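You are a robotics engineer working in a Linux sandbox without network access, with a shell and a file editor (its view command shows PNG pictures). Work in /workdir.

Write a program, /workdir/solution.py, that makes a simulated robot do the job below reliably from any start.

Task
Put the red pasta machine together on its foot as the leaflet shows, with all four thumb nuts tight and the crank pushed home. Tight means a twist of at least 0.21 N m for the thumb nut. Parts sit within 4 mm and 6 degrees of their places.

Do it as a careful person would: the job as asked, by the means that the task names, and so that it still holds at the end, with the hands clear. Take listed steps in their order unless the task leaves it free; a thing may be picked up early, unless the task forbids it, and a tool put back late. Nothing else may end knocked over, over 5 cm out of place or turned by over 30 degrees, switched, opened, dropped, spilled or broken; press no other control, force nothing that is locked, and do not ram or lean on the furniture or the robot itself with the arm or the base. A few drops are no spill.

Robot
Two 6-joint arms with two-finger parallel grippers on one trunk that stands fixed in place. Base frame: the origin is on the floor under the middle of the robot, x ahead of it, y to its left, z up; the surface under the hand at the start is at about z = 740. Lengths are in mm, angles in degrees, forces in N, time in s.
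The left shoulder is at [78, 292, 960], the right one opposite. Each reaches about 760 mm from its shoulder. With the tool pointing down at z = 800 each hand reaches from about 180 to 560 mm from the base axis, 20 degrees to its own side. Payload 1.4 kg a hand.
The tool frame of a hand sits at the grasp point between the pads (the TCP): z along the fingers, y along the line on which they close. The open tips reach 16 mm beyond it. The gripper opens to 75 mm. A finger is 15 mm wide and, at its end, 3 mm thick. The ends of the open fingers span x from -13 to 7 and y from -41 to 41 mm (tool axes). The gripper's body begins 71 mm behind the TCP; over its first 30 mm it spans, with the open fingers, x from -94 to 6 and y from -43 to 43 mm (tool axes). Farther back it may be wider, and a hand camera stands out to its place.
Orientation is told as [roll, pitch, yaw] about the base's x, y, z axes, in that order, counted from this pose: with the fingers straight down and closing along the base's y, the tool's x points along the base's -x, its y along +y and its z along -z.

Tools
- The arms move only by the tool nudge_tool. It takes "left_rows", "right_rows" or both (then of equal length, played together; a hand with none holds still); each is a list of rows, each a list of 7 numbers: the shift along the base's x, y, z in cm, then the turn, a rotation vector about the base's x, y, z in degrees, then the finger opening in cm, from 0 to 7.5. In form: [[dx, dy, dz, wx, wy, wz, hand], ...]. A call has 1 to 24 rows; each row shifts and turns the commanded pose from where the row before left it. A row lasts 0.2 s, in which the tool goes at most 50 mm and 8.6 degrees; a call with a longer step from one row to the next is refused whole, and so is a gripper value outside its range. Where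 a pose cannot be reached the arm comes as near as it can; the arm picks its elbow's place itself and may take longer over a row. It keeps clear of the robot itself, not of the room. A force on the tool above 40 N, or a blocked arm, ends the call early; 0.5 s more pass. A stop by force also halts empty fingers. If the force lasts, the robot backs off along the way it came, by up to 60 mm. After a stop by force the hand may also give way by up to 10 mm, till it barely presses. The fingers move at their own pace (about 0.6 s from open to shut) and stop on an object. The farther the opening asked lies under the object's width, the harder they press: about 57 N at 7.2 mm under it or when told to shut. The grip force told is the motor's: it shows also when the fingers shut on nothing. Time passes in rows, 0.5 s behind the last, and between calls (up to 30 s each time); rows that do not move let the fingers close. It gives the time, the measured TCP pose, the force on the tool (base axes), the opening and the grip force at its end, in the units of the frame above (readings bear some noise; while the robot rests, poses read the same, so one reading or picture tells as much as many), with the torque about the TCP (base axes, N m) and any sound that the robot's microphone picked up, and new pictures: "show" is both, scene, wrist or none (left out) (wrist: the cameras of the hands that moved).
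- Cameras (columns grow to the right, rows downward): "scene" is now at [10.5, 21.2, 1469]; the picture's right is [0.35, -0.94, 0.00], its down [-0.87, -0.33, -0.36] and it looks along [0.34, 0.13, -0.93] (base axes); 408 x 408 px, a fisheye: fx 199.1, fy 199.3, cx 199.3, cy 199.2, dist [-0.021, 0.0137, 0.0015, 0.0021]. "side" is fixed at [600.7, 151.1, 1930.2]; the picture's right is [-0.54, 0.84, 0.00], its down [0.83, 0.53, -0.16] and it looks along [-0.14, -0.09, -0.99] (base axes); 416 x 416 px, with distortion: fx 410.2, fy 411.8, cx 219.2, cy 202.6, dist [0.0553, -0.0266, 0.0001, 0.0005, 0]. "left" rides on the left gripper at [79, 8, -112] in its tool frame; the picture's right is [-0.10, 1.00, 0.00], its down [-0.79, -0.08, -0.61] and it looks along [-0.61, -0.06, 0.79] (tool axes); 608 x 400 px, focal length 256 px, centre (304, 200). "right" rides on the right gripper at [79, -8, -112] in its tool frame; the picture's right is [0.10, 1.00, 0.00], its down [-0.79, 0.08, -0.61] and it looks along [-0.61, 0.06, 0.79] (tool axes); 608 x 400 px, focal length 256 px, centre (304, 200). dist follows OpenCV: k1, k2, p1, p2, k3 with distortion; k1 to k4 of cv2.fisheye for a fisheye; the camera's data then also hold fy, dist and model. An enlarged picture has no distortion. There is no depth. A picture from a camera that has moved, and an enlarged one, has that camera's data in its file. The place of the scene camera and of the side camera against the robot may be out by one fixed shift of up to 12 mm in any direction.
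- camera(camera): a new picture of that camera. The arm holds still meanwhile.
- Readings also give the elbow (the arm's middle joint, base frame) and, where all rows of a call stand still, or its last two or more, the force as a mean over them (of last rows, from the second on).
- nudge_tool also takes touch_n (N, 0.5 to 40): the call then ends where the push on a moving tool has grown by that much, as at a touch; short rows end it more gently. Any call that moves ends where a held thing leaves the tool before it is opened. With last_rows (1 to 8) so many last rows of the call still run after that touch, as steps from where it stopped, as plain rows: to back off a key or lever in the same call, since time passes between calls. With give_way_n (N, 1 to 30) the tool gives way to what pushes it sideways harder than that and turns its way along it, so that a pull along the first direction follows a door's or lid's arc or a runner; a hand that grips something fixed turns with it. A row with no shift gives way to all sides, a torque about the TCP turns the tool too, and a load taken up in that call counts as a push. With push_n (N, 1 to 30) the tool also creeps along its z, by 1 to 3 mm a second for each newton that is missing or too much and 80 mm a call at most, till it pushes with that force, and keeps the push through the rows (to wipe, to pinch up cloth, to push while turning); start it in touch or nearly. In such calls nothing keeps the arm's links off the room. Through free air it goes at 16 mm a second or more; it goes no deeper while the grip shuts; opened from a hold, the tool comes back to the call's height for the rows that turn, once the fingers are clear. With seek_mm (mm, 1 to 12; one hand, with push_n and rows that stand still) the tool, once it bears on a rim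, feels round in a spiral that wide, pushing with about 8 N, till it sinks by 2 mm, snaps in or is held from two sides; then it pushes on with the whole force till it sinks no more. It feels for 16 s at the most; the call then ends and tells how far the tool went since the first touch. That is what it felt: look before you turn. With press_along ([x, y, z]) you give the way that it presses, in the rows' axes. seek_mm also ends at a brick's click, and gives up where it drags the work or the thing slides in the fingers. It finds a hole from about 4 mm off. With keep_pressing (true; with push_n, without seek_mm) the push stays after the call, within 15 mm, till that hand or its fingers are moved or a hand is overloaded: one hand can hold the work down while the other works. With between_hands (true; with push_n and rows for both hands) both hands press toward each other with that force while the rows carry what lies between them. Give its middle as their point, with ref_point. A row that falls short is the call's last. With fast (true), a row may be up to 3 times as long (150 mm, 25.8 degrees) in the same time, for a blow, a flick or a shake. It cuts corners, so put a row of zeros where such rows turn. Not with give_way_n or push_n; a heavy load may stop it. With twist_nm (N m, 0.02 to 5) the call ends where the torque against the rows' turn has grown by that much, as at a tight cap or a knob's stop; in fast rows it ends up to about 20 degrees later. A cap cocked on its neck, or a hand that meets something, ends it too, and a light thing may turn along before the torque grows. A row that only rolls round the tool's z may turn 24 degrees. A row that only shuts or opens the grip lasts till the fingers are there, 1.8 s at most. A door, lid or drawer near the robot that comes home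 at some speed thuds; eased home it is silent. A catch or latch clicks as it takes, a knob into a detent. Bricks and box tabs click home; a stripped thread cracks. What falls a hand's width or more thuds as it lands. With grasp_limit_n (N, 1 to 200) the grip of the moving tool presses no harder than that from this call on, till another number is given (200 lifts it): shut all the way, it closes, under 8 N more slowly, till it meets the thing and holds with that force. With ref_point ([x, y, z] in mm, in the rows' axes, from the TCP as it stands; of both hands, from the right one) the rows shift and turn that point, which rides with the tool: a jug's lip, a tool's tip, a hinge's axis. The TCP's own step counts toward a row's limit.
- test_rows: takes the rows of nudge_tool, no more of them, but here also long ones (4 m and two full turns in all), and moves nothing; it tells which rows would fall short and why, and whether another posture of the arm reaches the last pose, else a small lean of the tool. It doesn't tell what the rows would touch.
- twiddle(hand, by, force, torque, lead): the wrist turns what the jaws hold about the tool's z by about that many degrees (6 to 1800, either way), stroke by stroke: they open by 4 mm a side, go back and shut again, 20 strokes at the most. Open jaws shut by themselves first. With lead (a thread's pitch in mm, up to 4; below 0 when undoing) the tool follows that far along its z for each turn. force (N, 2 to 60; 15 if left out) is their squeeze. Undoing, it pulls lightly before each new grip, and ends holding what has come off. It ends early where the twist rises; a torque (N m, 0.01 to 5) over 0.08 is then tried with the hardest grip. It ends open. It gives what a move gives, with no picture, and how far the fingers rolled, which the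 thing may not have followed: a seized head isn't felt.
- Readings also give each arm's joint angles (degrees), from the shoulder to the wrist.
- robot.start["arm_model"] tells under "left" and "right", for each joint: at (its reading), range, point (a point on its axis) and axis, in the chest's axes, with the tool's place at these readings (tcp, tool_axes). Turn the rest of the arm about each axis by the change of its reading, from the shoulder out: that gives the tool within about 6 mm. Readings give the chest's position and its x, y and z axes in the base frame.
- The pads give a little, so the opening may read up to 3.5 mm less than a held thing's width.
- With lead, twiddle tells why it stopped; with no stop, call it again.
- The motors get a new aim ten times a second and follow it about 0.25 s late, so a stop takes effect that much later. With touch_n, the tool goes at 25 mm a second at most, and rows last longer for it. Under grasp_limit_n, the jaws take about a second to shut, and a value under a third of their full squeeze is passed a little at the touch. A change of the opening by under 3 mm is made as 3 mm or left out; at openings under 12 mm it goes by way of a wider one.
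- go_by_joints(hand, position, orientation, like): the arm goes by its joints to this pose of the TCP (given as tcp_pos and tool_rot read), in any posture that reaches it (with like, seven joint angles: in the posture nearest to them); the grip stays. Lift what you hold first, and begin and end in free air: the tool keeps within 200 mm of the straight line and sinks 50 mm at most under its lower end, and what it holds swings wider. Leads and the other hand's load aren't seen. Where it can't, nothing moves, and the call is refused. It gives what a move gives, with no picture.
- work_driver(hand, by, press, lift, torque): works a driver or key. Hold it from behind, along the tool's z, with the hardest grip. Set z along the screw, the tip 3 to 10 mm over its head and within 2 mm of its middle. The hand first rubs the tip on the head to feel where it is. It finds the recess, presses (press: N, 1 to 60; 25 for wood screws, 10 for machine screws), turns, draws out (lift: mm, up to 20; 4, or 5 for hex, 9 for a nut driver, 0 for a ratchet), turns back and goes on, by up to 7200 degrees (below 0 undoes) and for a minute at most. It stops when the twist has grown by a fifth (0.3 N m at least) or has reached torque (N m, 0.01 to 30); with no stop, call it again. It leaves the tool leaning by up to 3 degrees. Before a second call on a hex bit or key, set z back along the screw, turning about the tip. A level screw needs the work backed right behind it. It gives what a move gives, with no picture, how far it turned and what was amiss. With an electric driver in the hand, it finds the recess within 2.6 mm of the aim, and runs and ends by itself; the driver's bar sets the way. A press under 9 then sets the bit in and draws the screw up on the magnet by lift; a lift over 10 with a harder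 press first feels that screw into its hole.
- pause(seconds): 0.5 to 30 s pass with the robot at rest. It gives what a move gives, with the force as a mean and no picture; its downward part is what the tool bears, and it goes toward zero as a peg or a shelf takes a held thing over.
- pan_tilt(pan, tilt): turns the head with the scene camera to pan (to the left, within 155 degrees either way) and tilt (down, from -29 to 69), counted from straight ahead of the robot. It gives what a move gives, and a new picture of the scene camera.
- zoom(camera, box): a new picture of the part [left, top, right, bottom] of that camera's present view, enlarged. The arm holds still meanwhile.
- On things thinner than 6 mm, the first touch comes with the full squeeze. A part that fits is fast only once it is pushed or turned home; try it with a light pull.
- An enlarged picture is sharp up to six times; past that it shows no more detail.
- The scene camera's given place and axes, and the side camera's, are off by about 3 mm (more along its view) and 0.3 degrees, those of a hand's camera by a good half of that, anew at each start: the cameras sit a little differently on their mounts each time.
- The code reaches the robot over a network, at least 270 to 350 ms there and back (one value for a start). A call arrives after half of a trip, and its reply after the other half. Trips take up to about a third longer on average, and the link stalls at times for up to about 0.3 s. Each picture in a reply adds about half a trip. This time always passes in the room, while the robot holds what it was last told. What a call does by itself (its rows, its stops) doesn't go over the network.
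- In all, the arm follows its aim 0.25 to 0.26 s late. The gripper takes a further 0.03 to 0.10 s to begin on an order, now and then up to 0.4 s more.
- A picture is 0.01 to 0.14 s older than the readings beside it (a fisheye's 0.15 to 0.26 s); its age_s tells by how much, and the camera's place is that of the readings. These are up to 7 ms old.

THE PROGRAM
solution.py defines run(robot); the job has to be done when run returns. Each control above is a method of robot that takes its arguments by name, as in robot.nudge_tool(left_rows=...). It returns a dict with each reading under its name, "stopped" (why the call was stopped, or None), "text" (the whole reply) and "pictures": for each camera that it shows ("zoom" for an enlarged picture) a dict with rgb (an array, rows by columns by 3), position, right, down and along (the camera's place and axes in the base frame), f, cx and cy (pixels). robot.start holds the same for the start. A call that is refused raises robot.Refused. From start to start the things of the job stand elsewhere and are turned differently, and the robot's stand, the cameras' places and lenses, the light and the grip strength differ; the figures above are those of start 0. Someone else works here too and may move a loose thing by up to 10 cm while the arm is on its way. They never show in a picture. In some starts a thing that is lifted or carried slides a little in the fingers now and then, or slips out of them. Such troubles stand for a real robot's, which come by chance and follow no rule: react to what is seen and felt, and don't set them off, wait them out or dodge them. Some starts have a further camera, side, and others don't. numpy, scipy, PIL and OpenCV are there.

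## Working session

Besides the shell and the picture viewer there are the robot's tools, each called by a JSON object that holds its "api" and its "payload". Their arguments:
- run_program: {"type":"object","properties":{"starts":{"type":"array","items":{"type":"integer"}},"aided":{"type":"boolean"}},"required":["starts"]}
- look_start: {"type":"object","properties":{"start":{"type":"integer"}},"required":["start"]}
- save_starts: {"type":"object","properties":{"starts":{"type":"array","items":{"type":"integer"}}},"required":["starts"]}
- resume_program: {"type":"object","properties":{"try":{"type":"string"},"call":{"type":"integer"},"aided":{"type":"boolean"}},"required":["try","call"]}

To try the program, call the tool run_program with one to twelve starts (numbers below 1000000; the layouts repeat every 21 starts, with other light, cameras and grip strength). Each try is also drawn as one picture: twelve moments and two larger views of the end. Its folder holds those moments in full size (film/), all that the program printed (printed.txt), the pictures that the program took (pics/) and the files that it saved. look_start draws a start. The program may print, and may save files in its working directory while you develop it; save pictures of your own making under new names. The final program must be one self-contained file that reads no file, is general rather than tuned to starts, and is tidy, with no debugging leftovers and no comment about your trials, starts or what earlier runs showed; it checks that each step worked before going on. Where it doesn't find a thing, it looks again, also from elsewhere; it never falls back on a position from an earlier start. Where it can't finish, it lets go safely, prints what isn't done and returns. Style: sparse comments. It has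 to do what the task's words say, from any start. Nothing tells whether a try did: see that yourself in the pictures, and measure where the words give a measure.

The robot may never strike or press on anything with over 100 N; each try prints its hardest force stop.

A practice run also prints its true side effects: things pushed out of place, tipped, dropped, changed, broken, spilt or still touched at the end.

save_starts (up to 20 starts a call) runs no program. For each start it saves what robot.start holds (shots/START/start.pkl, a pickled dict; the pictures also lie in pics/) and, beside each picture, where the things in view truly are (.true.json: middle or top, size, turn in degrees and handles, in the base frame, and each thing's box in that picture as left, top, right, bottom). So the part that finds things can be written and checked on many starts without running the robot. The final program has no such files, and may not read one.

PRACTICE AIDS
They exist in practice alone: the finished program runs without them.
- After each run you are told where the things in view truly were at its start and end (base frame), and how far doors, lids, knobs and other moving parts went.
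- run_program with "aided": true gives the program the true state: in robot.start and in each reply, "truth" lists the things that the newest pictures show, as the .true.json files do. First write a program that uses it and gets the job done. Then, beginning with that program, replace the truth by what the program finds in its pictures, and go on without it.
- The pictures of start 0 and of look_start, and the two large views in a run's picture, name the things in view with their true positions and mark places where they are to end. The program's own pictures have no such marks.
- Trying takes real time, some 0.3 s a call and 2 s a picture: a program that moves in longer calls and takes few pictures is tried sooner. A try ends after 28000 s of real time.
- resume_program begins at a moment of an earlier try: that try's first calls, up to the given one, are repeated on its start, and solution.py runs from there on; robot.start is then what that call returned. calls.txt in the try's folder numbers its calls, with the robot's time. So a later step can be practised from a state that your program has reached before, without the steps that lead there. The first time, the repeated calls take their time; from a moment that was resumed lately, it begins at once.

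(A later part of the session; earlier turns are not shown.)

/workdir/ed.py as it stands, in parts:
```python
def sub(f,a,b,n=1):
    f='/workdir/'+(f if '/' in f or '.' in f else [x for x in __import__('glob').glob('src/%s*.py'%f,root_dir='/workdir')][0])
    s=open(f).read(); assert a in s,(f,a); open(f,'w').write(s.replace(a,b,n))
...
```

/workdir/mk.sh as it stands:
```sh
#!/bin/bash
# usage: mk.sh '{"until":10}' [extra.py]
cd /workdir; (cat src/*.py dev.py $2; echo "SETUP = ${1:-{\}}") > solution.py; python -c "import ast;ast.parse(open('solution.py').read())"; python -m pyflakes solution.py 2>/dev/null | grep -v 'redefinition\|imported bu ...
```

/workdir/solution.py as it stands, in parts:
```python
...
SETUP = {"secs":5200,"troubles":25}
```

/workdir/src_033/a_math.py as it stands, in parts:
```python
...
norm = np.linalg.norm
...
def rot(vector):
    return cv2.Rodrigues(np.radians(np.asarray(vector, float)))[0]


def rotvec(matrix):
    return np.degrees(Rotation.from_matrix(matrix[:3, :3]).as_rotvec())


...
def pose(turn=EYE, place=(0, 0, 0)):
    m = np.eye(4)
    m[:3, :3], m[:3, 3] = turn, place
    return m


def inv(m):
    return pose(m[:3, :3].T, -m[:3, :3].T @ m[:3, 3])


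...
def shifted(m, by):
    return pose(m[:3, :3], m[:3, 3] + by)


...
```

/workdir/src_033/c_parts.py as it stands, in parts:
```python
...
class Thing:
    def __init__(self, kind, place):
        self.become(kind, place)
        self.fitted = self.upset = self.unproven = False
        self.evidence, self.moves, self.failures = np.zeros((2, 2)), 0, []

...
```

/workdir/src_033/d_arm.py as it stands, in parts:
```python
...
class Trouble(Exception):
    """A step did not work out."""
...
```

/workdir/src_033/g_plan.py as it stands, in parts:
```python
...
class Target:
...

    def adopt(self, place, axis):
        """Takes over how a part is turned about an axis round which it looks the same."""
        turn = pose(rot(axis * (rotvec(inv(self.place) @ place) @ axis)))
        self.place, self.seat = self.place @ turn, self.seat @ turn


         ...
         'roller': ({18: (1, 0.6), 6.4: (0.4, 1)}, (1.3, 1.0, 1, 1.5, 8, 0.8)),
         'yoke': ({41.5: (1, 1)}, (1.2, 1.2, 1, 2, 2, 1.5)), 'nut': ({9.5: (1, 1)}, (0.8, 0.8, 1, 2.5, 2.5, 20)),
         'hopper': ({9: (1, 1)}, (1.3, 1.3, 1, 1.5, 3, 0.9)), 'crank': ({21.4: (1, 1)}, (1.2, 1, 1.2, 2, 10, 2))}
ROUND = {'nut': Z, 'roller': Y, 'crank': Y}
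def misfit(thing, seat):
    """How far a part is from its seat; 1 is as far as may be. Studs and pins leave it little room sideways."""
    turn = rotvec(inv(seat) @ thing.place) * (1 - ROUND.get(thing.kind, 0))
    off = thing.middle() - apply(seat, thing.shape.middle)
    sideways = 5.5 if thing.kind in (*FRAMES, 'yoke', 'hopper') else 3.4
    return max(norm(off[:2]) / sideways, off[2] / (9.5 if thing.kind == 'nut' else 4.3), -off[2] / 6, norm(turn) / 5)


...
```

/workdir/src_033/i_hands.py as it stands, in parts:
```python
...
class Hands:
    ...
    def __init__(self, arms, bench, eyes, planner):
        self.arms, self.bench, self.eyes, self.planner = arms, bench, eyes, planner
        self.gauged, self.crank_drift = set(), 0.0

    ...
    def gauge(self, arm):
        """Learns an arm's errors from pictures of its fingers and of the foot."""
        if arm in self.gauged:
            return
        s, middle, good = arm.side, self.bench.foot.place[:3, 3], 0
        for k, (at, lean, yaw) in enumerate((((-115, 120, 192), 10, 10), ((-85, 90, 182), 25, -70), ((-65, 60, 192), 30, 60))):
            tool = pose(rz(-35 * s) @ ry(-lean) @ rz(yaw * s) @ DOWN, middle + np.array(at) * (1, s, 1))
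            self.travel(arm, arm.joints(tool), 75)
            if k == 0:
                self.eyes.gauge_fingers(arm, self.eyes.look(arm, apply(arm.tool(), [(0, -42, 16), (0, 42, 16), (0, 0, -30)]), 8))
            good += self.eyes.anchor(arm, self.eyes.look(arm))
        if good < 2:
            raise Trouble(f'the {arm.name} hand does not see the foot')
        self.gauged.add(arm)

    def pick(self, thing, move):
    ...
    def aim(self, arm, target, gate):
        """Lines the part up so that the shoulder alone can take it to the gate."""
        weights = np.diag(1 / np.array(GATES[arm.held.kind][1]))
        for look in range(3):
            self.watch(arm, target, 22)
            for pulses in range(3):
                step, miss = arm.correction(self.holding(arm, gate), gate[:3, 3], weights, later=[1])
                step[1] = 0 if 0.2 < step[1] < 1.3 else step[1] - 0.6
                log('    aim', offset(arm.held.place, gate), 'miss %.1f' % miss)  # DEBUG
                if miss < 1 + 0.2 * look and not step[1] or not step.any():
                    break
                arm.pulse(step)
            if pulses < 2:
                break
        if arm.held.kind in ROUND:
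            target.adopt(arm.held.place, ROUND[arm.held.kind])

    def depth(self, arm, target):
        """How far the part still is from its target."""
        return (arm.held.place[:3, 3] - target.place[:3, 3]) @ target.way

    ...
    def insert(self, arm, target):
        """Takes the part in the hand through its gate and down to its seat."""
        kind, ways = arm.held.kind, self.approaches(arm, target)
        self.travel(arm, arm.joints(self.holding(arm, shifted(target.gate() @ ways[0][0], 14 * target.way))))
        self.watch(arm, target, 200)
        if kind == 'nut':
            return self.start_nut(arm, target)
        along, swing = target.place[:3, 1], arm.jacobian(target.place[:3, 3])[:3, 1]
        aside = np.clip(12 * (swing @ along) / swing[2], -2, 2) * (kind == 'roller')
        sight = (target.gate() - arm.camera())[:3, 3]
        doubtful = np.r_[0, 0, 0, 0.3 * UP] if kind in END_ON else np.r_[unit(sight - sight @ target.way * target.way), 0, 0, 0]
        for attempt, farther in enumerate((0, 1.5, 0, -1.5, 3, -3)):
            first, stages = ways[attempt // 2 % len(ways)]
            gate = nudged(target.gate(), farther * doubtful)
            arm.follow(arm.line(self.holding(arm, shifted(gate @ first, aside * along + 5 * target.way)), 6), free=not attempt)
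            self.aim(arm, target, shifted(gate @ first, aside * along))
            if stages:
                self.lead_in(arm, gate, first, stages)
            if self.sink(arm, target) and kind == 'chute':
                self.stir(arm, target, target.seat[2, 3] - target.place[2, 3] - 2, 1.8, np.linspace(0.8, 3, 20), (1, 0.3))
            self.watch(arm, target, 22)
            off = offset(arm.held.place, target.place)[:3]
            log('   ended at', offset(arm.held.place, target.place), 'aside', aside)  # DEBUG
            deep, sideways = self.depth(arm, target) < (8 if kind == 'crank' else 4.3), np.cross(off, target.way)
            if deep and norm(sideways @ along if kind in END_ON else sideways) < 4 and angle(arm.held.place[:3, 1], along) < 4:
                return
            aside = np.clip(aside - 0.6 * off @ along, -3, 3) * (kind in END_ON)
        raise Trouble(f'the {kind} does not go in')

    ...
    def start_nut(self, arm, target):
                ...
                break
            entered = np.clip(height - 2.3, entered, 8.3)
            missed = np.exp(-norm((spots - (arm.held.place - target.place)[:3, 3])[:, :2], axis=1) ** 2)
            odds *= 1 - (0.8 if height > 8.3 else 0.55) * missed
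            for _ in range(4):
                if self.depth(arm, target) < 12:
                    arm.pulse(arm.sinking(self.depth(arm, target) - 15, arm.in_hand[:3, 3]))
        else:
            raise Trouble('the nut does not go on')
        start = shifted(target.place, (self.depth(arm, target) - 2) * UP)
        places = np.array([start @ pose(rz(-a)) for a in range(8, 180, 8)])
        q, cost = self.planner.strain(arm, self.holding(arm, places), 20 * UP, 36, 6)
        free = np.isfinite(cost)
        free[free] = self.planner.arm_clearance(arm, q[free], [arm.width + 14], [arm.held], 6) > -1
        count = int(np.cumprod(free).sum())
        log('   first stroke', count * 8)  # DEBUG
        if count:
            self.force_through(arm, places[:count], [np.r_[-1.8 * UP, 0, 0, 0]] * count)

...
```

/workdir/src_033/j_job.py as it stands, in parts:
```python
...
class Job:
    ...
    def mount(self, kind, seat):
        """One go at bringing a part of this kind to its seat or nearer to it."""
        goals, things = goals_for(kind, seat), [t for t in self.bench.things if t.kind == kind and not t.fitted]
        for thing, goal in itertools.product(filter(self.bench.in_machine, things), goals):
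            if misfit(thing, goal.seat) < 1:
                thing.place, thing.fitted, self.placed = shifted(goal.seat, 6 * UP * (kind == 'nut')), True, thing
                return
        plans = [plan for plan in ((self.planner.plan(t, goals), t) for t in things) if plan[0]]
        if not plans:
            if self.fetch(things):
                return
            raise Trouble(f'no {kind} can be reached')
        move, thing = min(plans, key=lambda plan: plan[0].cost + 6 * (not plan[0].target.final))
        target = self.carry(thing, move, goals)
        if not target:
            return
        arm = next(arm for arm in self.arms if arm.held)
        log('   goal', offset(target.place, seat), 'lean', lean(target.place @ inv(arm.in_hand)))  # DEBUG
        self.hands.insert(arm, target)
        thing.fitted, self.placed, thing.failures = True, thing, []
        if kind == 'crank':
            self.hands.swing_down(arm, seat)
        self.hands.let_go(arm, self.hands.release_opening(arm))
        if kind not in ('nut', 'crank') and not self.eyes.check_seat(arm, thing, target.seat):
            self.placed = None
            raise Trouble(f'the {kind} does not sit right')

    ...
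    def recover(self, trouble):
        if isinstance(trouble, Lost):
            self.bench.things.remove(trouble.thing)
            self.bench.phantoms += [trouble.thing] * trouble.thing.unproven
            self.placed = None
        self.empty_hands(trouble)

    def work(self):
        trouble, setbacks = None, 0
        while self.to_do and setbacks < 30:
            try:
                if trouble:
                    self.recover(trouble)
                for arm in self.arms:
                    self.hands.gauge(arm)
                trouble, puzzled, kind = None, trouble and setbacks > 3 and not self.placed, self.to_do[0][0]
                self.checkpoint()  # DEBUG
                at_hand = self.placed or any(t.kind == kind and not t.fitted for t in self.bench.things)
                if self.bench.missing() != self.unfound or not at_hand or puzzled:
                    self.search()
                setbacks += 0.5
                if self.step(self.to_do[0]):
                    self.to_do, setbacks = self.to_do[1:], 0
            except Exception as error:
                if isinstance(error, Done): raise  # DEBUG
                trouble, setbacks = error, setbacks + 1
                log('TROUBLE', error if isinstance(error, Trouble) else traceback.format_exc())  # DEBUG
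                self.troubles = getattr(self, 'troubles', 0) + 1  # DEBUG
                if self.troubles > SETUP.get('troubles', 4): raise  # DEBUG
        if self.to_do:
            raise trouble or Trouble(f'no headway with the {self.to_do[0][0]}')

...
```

```bash
cd /workdir && python - <<'E'
from ed import *
sub('c_',"self.evidence, self.moves, self.failures = np.zeros((2, 2)), 0, []","self.evidence, self.moves, self.fittings, self.failures = np.zeros((2, 2)), 0, 0, []")
sub('g_',"""    return max(norm(off[:2]) / sideways, off[2] / (9.5 if thing.kind == 'nut' else 4.3), -off[2] / 6, norm(turn) / 5)""",
"""    high = {'nut': 9.5, 'roller': min(1.9 + 0.3 * thing.fittings, 4.3)}.get(thing.kind, 4.3)
    return max(norm(off[:2]) / sideways, off[2] / high, -off[2] / 6, norm(turn) / 5)""")
sub('g_',"'nut': ({9.5: (1, 1)}, (0.8, 0.8, 1, 2.5, 2.5, 20))","'nut': ({9.5: (1, 1)}, (0.8, 0.8, 1, 2.5, 2.5, 11))")
sub('j_',"        thing.fitted, self.placed, thing.failures = True, thing, []\n","        thing.fitted, thing.fittings, thing.failures, self.placed = True, thing.fittings + 1, [], thing\n")
sub('i_',"""        if arm.held.kind in ROUND:
            target.adopt(arm.held.place, ROUND[arm.held.kind])
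""","")
sub('i_',"""            self.aim(arm, target, shifted(gate @ first, aside * along))
""","""            self.aim(arm, target, shifted(gate @ first, aside * along))
            target.adopt(arm.held)
""")
sub('i_',"""            raise Trouble('the nut does not go on')
""","""            raise Trouble('the nut does not go on')
        target.adopt(arm.held)
""")
sub('g_',"""    def adopt(self, place, axis):
        \"\"\"Takes over how a part is turned about an axis round which it looks the same.\"\"\"
        turn = pose(rot(axis * (rotvec(inv(self.place) @ place) @ axis)))
""","""    def adopt(self, thing):
        \"\"\"Takes over how a round part is turned about its axis.\"\"\"
        turn = pose(rot(rotvec(inv(self.place) @ thing.place) * ROUND.get(thing.kind, 0)))
""")
sub('i_',"""            deep, sideways = self.depth(arm, target) < (8 if kind == 'crank' else 4.3), np.cross(off, target.way)
""","""            deep = self.depth(arm, target) < {'crank': 8, 'roller': 2.6 + attempt / 4}.get(kind, 4.3)
            sideways = np.cross(off, target.way)
""")
sub('i_',"self.gauged, self.crank_drift = set(), 0.0","self.gauged, self.crank_drift = {}, 0.0")
sub('i_',"""        self.gauged.add(arm)
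""","""        self.gauged[arm] = arm.error, arm.error_cov

    def unlearn(self):
        \"\"\"A part that sits askew misleads the cameras, so after repeated trouble the first gauging is trusted again.\"\"\"
        for arm, gauging in self.gauged.items():
            arm.error, arm.error_cov = gauging
""")
sub('j_',"""                    self.recover(trouble)
""","""                    self.recover(trouble)
                    if setbacks > 2.5 and not self.placed:
                        self.hands.unlearn()
""")
E
sed -n '/def work/,/def finish/p' src/j_job.py; grep -n "def rot(" -A6 src/a_math.py
```

```text
    def work(self):
        trouble, setbacks = None, 0
        while self.to_do and setbacks < 30:
            try:
                if trouble:
                    self.recover(trouble)
                    if setbacks > 2.5 and not self.placed:
                        self.hands.unlearn()
                for arm in self.arms:
                    self.hands.gauge(arm)
                trouble, puzzled, kind = None, trouble and setbacks > 3 and not self.placed, self.to_do[0][0]
                self.checkpoint()  # DEBUG
                at_hand = self.placed or any(t.kind == kind and not t.fitted for t in self.bench.things)
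                if self.bench.missing() != self.unfound or not at_hand or puzzled:
                    self.search()
                setbacks += 0.5
                if self.step(self.to_do[0]):
                    self.to_do, setbacks = self.to_do[1:], 0
            except Exception as error:
                if isinstance(error, Done): raise  # DEBUG
                trouble, setbacks = error, setbacks + 1
                log('TROUBLE', error if isinstance(error, Trouble) else traceback.format_exc())  # DEBUG
                self.troubles = getattr(self, 'troubles', 0) + 1  # DEBUG
                if self.troubles > SETUP.get('troubles', 4): raise  # DEBUG
        if self.to_do:
            raise trouble or Trouble(f'no headway with the {self.to_do[0][0]}')

    def finish(self):
22:def rot(vector):
23-    return cv2.Rodrigues(np.radians(np.asarray(vector, float)))[0]
24-
25-
26-def rotvec(matrix):
27-    return np.degrees(Rotation.from_matrix(matrix[:3, :3]).as_rotvec())
28-
```

```bash
cd /workdir && cat > final.sh <<'E'
#!/bin/bash
cd /workdir; cat src/*.py | grep -v '# DEBUG$' > ${1:-clean.py}; python -m pyflakes ${1:-clean.py}; grep -nE 'DEBUG|\blog\(|\.note\(|note_look|note_sighting|overlay|SETUP|checkpoint|open\(|true_of|traceback' ${1:-clean.py}; wc ${1:-clean.py}; awk 'length>140' ${1:-clean.py} | wc -l
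E
chmod +x final.sh; ./final.sh; python -m pyflakes --version; sed -n 1,200p clean.py
```

```text
662:# Per material: log(R/G), log(B/G) and log brightness against the table's, each with its spread.
837:        logs = np.log(cv2.GaussianBlur(self.rgb.astype(np.float32), (0, 0), 0.8) + 4)
  2774  19254 153373 clean.py
3
"""Puts the red pasta machine together as the leaflet shows (mm, degrees, N)."""
import collections
import copy
import itertools

import cv2
import numpy as np
from scipy.sparse.csgraph import dijkstra
from scipy.spatial import ConvexHull
from scipy.spatial.distance import cdist
from scipy.spatial.transform import Rotation

cv2.setNumThreads(1)
norm = np.linalg.norm
EYE = np.eye(3)
UP = np.array([0.0, 0.0, 1.0])
TABLE_Z = 740.0


# ---------------------------------------------------------------- poses

def rot(vector):
    return cv2.Rodrigues(np.radians(np.asarray(vector, float)))[0]


def rotvec(matrix):
    return np.degrees(Rotation.from_matrix(matrix[:3, :3]).as_rotvec())


def rx(a):
    return rot((a, 0, 0))


def ry(a):
    return rot((0, a, 0))


def rz(a):
    return rot((0, 0, a))


def pose(turn=EYE, place=(0, 0, 0)):
    m = np.eye(4)
    m[:3, :3], m[:3, 3] = turn, place
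    return m


def inv(m):
    return pose(m[:3, :3].T, -m[:3, :3].T @ m[:3, 3])


def apply(m, points):
    return np.asarray(points, float) @ m[:3, :3].T + m[:3, 3]


def shifted(m, by):
    return pose(m[:3, :3], m[:3, 3] + by)


def nudged(m, twist, about=None):
    """m shifted by twist[:3] and turned by twist[3:] about a point (its own origin if none is given)."""
    about = m[:3, 3] if about is None else about
    turn = rot(twist[3:])
    return pose(turn @ m[:3, :3], about + turn @ (m[:3, 3] - about) + twist[:3])


def offset(a, b):
    """The twist that takes pose b to pose a."""
    return np.r_[a[:3, 3] - b[:3, 3], rotvec(a[:3, :3] @ b[:3, :3].T)]


def twist_at(motion, point):
    return np.r_[apply(motion, point) - point, rotvec(motion)]


def skew(v):
    return np.array([[0, -v[2], v[1]], [v[2], 0, -v[0]], [-v[1], v[0], 0]])


def lever(arm):
    """Maps a twist about a point to the same motion told at the end of arm."""
    m = np.eye(6)
    m[:3, 3:] = -np.radians(skew(arm))
    return m


def spread(turn, *sigmas):
    """Covariance of a twist from sigmas along the columns of turn."""
    m = np.kron(np.eye(2), turn[:3, :3])
    return m @ np.diag(np.square(sigmas)) @ m.T


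def unit(v):
    return v / (norm(v, axis=-1, keepdims=True) + 1e-12)


def yaw_of(m):
    return np.degrees(np.arctan2(m[1, 0] - m[0, 1], m[0, 0] + m[1, 1]))


def angle(a, b):
    return np.degrees(np.arccos(np.clip(np.dot(unit(a), unit(b)), -1, 1)))


# ---------------------------------------------------------------- shapes

GREEN, RED, BRASS, BLUE, BLACK, WOOD, PALE, MIRROR, ANY = range(9)


class Piece:
    """A convex solid of one material."""

    def __init__(self, points, material):
        hull = ConvexHull(np.asarray(points, float))
        _, first, face = np.unique(hull.equations.round(4) + 0.0, axis=0, return_index=True, return_inverse=True)
        self.normals, self.levels = hull.equations[first, :3], -hull.equations[first, 3]
        self.corners, self.material = hull.points[hull.vertices], material
        self.low, self.high = self.corners.min(0), self.corners.max(0)
        self.edges = [(*hull.points[np.delete(hull.simplices[i], k)], self.normals[face[i]], self.normals[face[j]])
                      for i, near in enumerate(hull.neighbors) for k, j in enumerate(near)
                      if i < j and face[i] != face[j]]

    def distance(self, points):
        outside = norm(np.maximum(self.low - points, points - self.high).clip(0), axis=-1)
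        return np.maximum((points @ self.normals.T - self.levels).max(-1), np.where(outside > 0, outside, -np.inf))


def box(x, y, z, material):
    return Piece(list(itertools.product(x, y, z)), material)


def prism(outline, span, axis, material):
    return Piece([np.insert(np.array(p, float), axis, s) for p in outline for s in span], material)


def ring(centre, radius, axis, sides=20):
    a = (np.arange(sides) + 0.5) * 2 * np.pi / sides
    return np.insert(radius * np.c_[np.cos(a), np.sin(a)], axis, 0, 1) + centre


def lathe(centre, profile, axis, material, sides=20):
    return Piece(np.vstack([ring(centre + EYE[axis] * at, r, axis, sides) for at, r in profile]), material)


def loop(points, normal, closed=True):
    """A line drawn on a face: the rim of a hole, a pocket or a slot."""
    points = np.asarray(points, float)
    ends = zip(points, np.roll(points, -1, 0)) if closed else zip(points, points[1:])
    return [(a, b, np.array(normal, float), np.array(normal, float)) for a, b in ends]


class Shape:
    """Convex pieces with points sampled along their outer edges."""

    def __init__(self, pieces, lines=(), step=2.5):
        self.pieces = pieces
        corners = np.vstack([p.corners for p in pieces])
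        self.low, self.high = corners.min(0), corners.max(0)
        self.middle, self.radius = (self.low + self.high) / 2, norm(self.high - self.low) / 2
        self.corners, self.materials = corners, np.unique([p.material for p in pieces])
        rows = []
        for drawn, edges in [(0, p.edges) for p in pieces] + [(1, lines)]:
            for a, b, n1, n2 in edges:
                n = int(np.ceil(norm(b - a) / step))
                rows += [np.r_[a + (b - a) * (i + 0.5) / n, unit(b - a), n1, n2, drawn, norm(b - a) / n]
                         for i in range(n)]
        rows = np.array(rows)
        at, tangent, n1, drawn = rows[:, :3], rows[:, 3:6], rows[:, 6:9], rows[:, 12] > 0
        around = np.radians(np.arange(16) * 22.5 + 11.25)[:, None, None]
        probes = at + 0.15 * (n1 * np.cos(around) + np.cross(tangent, n1) * np.sin(around))
        filled = (self.distance(probes) < 0).sum(0)
        self.crease = drawn | (filled > 8) | (np.sum(n1 * rows[:, 9:12], 1) < 0.85)
        keep = drawn | (filled < 15) & ((filled != 8) | ~self.crease)
        rows, self.crease = rows[keep], self.crease[keep]
        self.at, self.tangent, self.n1, self.n2 = (rows[:, i:i + 3] for i in (0, 3, 6, 9))
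        self.length = rows[:, 13]

    def distance(self, points):
        return np.min([p.distance(points) for p in self.pieces], 0)

    def cast(self, origin, rays):
        """How far each ray runs till it meets the shape, and the material there."""
        depth, material = np.full(len(rays), np.inf), np.full(len(rays), ANY)
        rays = np.where(np.abs(rays) < 1e-9, 1e-9, rays)
        for p in self.pieces:
            a, b = (p.low - origin) / rays, (p.high - origin) / rays
            near = np.flatnonzero(np.minimum(a, b).max(1).clip(0) <= np.maximum(a, b).min(1))
            if len(near):
                slope = rays[near] @ p.normals.T
                t = (p.levels - p.normals @ origin) / np.where(np.abs(slope) < 1e-12, 1e-12, slope)
                enter, leave = np.where(slope < 0, t, 0).max(1), np.where(slope >= 0, t, np.inf).min(1)
                hit = (enter < leave) & (enter < depth[near])
                depth[near[hit]], material[near[hit]] = enter[hit], p.material
        return depth, material



# ---------------------------------------------------------------- the machine

STUD_X, STUD_Y, STUD_TOP = 43.0, 87.0, 103.5
python3.13: No module named pyflakes
python3.13: No module named pyflakes
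```

```bash
cd /workdir && for r in runs/02[45]_* runs/03[13]_*; do echo "$(basename $r): $(grep TROUBLE $r/log.txt | sed -E 's/^ *([0-9]+) +[0-9]+ +TROUBLE /\1 /; s/stopped in row [0-9]+ \((left|right) hand\): //; s/the held thing left the tool.*/SLIP/; s/the force on the tool passed.*/FORCE/; s/the //' | cut -c1-40 | head -14 | tr '\n' ';')"; done
```

```text
024_start22: 145 chute is not seen in the hand;182 missed bearing;197 missed bearing;228 missed bearing;230 bearing is not as it seemed;256 yoke is gone;269 out of reach;271 out of reach;273 out of reach;275 out of reach;277 out of reach;279 out of reach;281 out of reach;283 out of reach;
024_start23: 266 scraper does not go in;849 FORCE;1159 crank is not home;1177 crank is not home;1195 crank is not home;1211 crank is not home;
024_start27: 130 SLIP;348 SLIP;383 SLIP;398 bearing is not as it seemed;690 FORCE;722 FORCE;837 FORCE;990 FORCE;1001 FORCE;1012 FORCE;1076 SLIP;
024_start33: 243 arm was blocked; the commanded pose ;246 FORCE;319 out of reach;431 bearing does not sit right;456 bearing does not sit right;481 bearing does not sit right;830 SLIP;1158 SLIP;
025_start26: 30 missed scraper;33 out of reach;35 scraper is not as it seemed;198 no scraper can be reached;198 no scraper can be reached;198 no scraper can be reached;211 no scraper can be reached;220 no scraper can be reached;229 no scraper can be reached;238 no scraper can be reached;247 no scraper can be reached;256 no scraper can be reached;265 no scraper can be reached;274 no scraper can be reached;
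025_start31: 155 no chute can be reached;155 no chute can be reached;
025_start39: 39 scraper is not as it seemed;154 no scraper can be reached;154 no scraper can be reached;154 no scraper can be reached;167 no scraper can be reached;176 no scraper can be reached;185 no scraper can be reached;194 no scraper can be reached;203 no scraper can be reached;212 no scraper can be reached;221 no scraper can be reached;230 no scraper can be reached;239 no scraper can be reached;248 no scraper can be reached;
025_start42: 22 nut is gone;111 SLIP;189 SLIP;388 SLIP;942 FORCE;1030 SLIP;
031_start67: 191 out of reach;233 out of reach;315 SLIP;
031_start68: 405 bearing does not go in;827 out of reach;
031_start71: 45 out of reach;49 nut is not as it seemed;88 out of reach;923 no nut can be reached;923 no nut can be reached;923 no nut can be reached;936 no nut can be reached;945 no nut can be reached;954 no nut can be reached;963 no nut can be reached;972 no nut can be reached;981 no nut can be reached;990 no nut can be reached;999 no nut can be reached;
031_start72: 463 missed nut;472 missed nut;480 nut is gone;522 missed nut;530 missed nut;538 nut is gone;812 no nut can be reached;812 no nut can be reached;930 no nut can be reached;930 no nut can be reached;930 no nut can be reached;941 no nut can be reached;950 no nut can be reached;959 no nut can be reached;
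033_start76: 773 SLIP;
033_start77: 42 missed dial frame;222 SLIP;557 yoke does not go in;593 out of reach;613 SLIP;629 yoke is not as it seemed;641 yoke is not as it seemed;653 yoke is not as it seemed;665 yoke is not as it seemed;677 yoke is not as it seemed;689 yoke is not as it seemed;702 yoke is not as it seemed;714 yoke is not as it seemed;726 yoke is not as it seemed;
033_start78: 651 FORCE;870 SLIP;898 FORCE;919 SLIP;929 SLIP;950 SLIP;994 missed nut;
033_start79: 139 out of reach;
```

```bash
cd /workdir && rm -rf src_034 && cp -r src src_034 && ./mk.sh '{"secs":6000,"troubles":40}' && tail -5 solution.py && python - <<'E'
exec(open('/workdir/solution.py').read().split("SETUP = ")[0]+"\n") if False else None
import runpy
g=runpy.run_path('/workdir/clean.py');print('clean ok')
E
```

```text
def true_of(name, near):
    ts = [t for t in CLOCK.get('truth') or [] if name in t['name']] if isinstance(CLOCK.get('truth'), list) else []
    t = min(ts, key=lambda t: norm(np.array(t['centre']) - near), default=None)
    return t and {k: t[k] for k in ('centre', 'yaw', 'tilt') if k in t}
SETUP = {"secs":6000,"troubles":40}
clean ok
```

{"api": "run_program", "payload": {"starts": [80,81,82,83]}}

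```text
start 80: the program ran to its end; ended at 2429 s after 1148 calls; force stops 0; side effects: none; picture: runs/034_start80/film.png
truly, at the start (base frame, mm): dial side frame middle [716.0, 2.0, 771.0], turned -72.0 degrees; crank side frame middle [703.0, -228.0, 771.0], turned -92.0 degrees; dough chute middle [353.0, 110.0, 758.0], turned -77.0 degrees; scraper middle [370.0, -262.0, 755.0], turned 90.0 degrees; steel roller middle [293.0, -140.0, 752.0], turned -91.0 degrees; yoke middle [511.0, 217.0, 760.0], turned 112.0 degrees; scraper middle [688.0, -73.0, 747.0], turned 170.0 degrees; steel roller middle [403.0, -213.0, 760.0], turned -89.0 degrees; yoke middle [509.0, 337.0, 760.0], turned -4.0 degrees; brass bearing middle [435.0, 121.0, 755.0], turned -36.0 degrees; brass bearing middle [562.0, 143.0, 755.0], turned 81.0 degrees; brass bearing middle [461.0, 464.0, 755.0], turned 175.0 degrees; brass bearing middle [305.0, 245.0, 755.0], turned 115.0 degrees; hopper middle [394.0, 378.0, 758.0], turned 89.0 degrees; crank middle [369.0, -438.0, 750.0], turned -84.0 degrees; thumb nut middle [562.0, -401.0, 748.0], turned 145.0 degrees
truly, at the end (base frame, mm): dial side frame middle [514.0, 93.0, 819.0], turned -90.0 degrees; crank side frame middle [514.0, -93.0, 819.0], turned -90.0 degrees; dough chute middle [514.0, 1.0, 806.0], turned -90.0 degrees; scraper middle [501.0, 0.0, 835.0], turned 90.0 degrees; steel roller middle [500.0, 0.0, 856.0], turned -90.0 degrees; yoke middle [515.0, -87.0, 870.0], turned 90.0 degrees; scraper middle [528.0, 0.0, 835.0], turned -90.0 degrees; steel roller middle [527.0, 2.0, 856.0], turned 90.0 degrees; yoke middle [514.0, 86.0, 870.0], turned 90.0 degrees; brass bearing middle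 [501.0, -88.0, 855.0], turned -89.0 degrees; brass bearing middle [500.0, 88.0, 855.0], turned 90.0 degrees; brass bearing middle [527.0, 88.0, 855.0], turned 90.0 degrees; brass bearing middle [528.0, -87.0, 855.0], turned 90.0 degrees; hopper middle [514.0, 0.0, 892.0], turned 90.0 degrees; crank middle [515.0, -131.0, 787.0], turned -90.0 degrees; thumb nut middle [558.0, -87.0, 890.0], turned -152.0 degrees
left 0 calls 1148 sim 2429 real 4040 cpu 133

start 81: the program ran to its end; ended at 2397 s after 1073 calls; force stops 0; side effects: none; picture: runs/034_start81/film.png
truly, at the start (base frame, mm): dial side frame middle [568.0, 171.0, 771.0], turned -166.0 degrees; crank side frame middle [737.0, -163.0, 771.0], turned 92.0 degrees; dough chute middle [371.0, 50.0, 758.0], turned -107.0 degrees; scraper middle [736.0, 0.0, 747.0], turned -76.0 degrees; steel roller middle [341.0, -262.0, 760.0], turned -87.0 degrees; yoke middle [505.0, 164.0, 760.0], turned -8.0 degrees; scraper middle [513.0, -274.0, 754.0], turned -165.0 degrees; steel roller middle [393.0, -259.0, 760.0], turned -87.0 degrees; yoke middle [410.0, 446.0, 760.0], turned 157.0 degrees; brass bearing middle [489.0, 348.0, 755.0], turned -64.0 degrees; brass bearing middle [555.0, 494.0, 755.0], turned -111.0 degrees; brass bearing middle [318.0, 178.0, 755.0], turned 79.0 degrees; brass bearing middle [525.0, 262.0, 755.0], turned -148.0 degrees; hopper middle [411.0, 252.0, 758.0], turned -79.0 degrees; crank middle [438.0, -442.0, 750.0], turned -60.0 degrees; thumb nut middle [631.0, -152.0, 748.0], turned 24.0 degrees
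truly, at the end (base frame, mm): dial side frame middle [515.0, 94.0, 819.0], turned -90.0 degrees; crank side frame middle [514.0, -94.0, 819.0], turned -90.0 degrees; dough chute middle [515.0, -1.0, 806.0], turned -90.0 degrees; scraper middle [501.0, 0.0, 835.0], turned 90.0 degrees; steel roller middle [502.0, 1.0, 856.0], turned -90.0 degrees; yoke middle [514.0, 86.0, 870.0], turned 90.0 degrees; scraper middle [528.0, 1.0, 835.0], turned -90.0 degrees; steel roller middle [527.0, 1.0, 856.0], turned 90.0 degrees; yoke middle [514.0, -88.0, 870.0], turned 90.0 degrees; brass bearing middle [502.0, 88.0, 855.0], turned -90.0 degrees; brass bearing middle [501.0, -87.0, 855.0], turned 90.0 degrees; brass bearing middle [527.0, -87.0, 855.0], turned 90.0 degrees; brass bearing middle [528.0, 88.0, 855.0], turned -90.0 degrees; hopper middle [515.0, -1.0, 892.0], turned -90.0 degrees; crank middle [515.0, -131.0, 787.0], turned -90.0 degrees; thumb nut middle [472.0, -87.0, 890.0], turned 40.0 degrees
left 0 calls 1073 sim 2396 real 4222 cpu 116

start 82: the program ran to its end; ended at 310 s after 145 calls; force stops 0; side effects: pm side dial is still touched; picture: runs/034_start82/film.png
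truly, at the start (base frame, mm): dial side frame middle [373.0, 163.0, 771.0], turned 99.0 degrees; crank side frame middle [577.0, -412.0, 771.0], turned 161.0 degrees; dough chute middle [356.0, 46.0, 758.0], turned -178.0 degrees; scraper middle [675.0, -238.0, 747.0], turned 24.0 degrees; steel roller middle [321.0, -322.0, 760.0], turned -88.0 degrees; yoke middle [544.0, 190.0, 760.0], turned -102.0 degrees; scraper middle [457.0, -318.0, 755.0], turned -88.0 degrees; steel roller middle [373.0, -320.0, 760.0], turned -88.0 degrees; yoke middle [513.0, 318.0, 760.0], turned -101.0 degrees; brass bearing middle [474.0, 92.0, 755.0], turned 86.0 degrees; brass bearing middle [563.0, 432.0, 755.0], turned -150.0 degrees; brass bearing middle [481.0, 256.0, 755.0], turned -137.0 degrees; brass bearing middle [463.0, 365.0, 755.0], turned 77.0 degrees; hopper middle [343.0, 305.0, 758.0], turned 85.0 degrees; crank middle [421.0, -533.0, 750.0], turned -86.0 degrees; thumb nut middle [342.0, -460.0, 748.0], turned -96.0 degrees
truly, at the end (base frame, mm): dial side frame middle [513.0, 4.0, 924.0], turned -89.0 degrees; crank side frame middle [577.0, -412.0, 771.0], turned 161.0 degrees; dough chute middle [356.0, 46.0, 758.0], turned -178.0 degrees; scraper middle [675.0, -238.0, 747.0], turned 24.0 degrees; steel roller middle [321.0, -322.0, 760.0], turned -88.0 degrees; yoke middle [544.0, 190.0, 760.0], turned -102.0 degrees; scraper middle [457.0, -318.0, 755.0], turned -88.0 degrees; steel roller middle [373.0, -320.0, 760.0], turned -88.0 degrees; yoke middle [513.0, 318.0, 760.0], turned -101.0 degrees; brass bearing middle [474.0, 92.0, 755.0], turned 86.0 degrees; brass bearing middle [563.0, 432.0, 755.0], turned -150.0 degrees; brass bearing middle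 [481.0, 256.0, 755.0], turned -137.0 degrees; brass bearing middle [463.0, 365.0, 755.0], turned 77.0 degrees; hopper middle [343.0, 305.0, 758.0], turned 85.0 degrees; crank middle [421.0, -533.0, 750.0], turned -86.0 degrees; thumb nut middle [342.0, -460.0, 748.0], turned -96.0 degrees
<run_path>.Trouble: out of reach
left 19 calls 145 sim 309 real 577 cpu 19

start 83: the program ran to its end; ended at 2286 s after 1013 calls; force stops 0; side effects: none; picture: runs/034_start83/film.png
truly, at the start (base frame, mm): dial side frame middle [563.0, 214.0, 771.0], turned -82.0 degrees; crank side frame middle [625.0, 14.0, 771.0], turned 7.0 degrees; dough chute middle [363.0, 23.0, 758.0], turned -101.0 degrees; scraper middle [435.0, -200.0, 755.0], turned -90.0 degrees; steel roller middle [335.0, -200.0, 760.0], turned -90.0 degrees; yoke middle [511.0, 520.0, 760.0], turned -19.0 degrees; scraper middle [645.0, -82.0, 747.0], turned -168.0 degrees; steel roller middle [388.0, -200.0, 760.0], turned -90.0 degrees; yoke middle [323.0, 241.0, 760.0], turned -171.0 degrees; brass bearing middle [476.0, 400.0, 755.0], turned -72.0 degrees; brass bearing middle [602.0, 369.0, 755.0], turned 43.0 degrees; brass bearing middle [585.0, 442.0, 755.0], turned 105.0 degrees; brass bearing middle [350.0, 371.0, 755.0], turned -89.0 degrees; hopper middle [520.0, 308.0, 758.0], turned -178.0 degrees; crank middle [440.0, -401.0, 750.0], turned -91.0 degrees; thumb nut middle [531.0, -439.0, 748.0], turned -143.0 degrees
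truly, at the end (base frame, mm): dial side frame middle [515.0, 144.0, 819.0], turned -90.0 degrees; crank side frame middle [516.0, -43.0, 819.0], turned -90.0 degrees; dough chute middle [514.0, 51.0, 806.0], turned -90.0 degrees; scraper middle [528.0, 49.0, 835.0], turned -90.0 degrees; steel roller middle [529.0, 50.0, 856.0], turned -90.0 degrees; yoke middle [514.0, -38.0, 870.0], turned -90.0 degrees; scraper middle [502.0, 49.0, 835.0], turned -90.0 degrees; steel roller middle [502.0, 52.0, 856.0], turned -90.0 degrees; yoke middle [514.0, 136.0, 870.0], turned -90.0 degrees; brass bearing middle [529.0, -36.0, 855.0], turned -90.0 degrees; brass bearing middle [501.0, 138.0, 855.0], turned 90.0 degrees; brass bearing middle [503.0, -37.0, 855.0], turned 90.0 degrees; brass bearing middle [529.0, 138.0, 855.0], turned -90.0 degrees; hopper middle [515.0, 50.0, 892.0], turned 90.0 degrees; crank middle [517.0, -81.0, 787.0], turned -89.0 degrees; thumb nut middle [472.0, -37.0, 890.0], turned -72.0 degrees
left 0 calls 1013 sim 2286 real 4041 cpu 119
```

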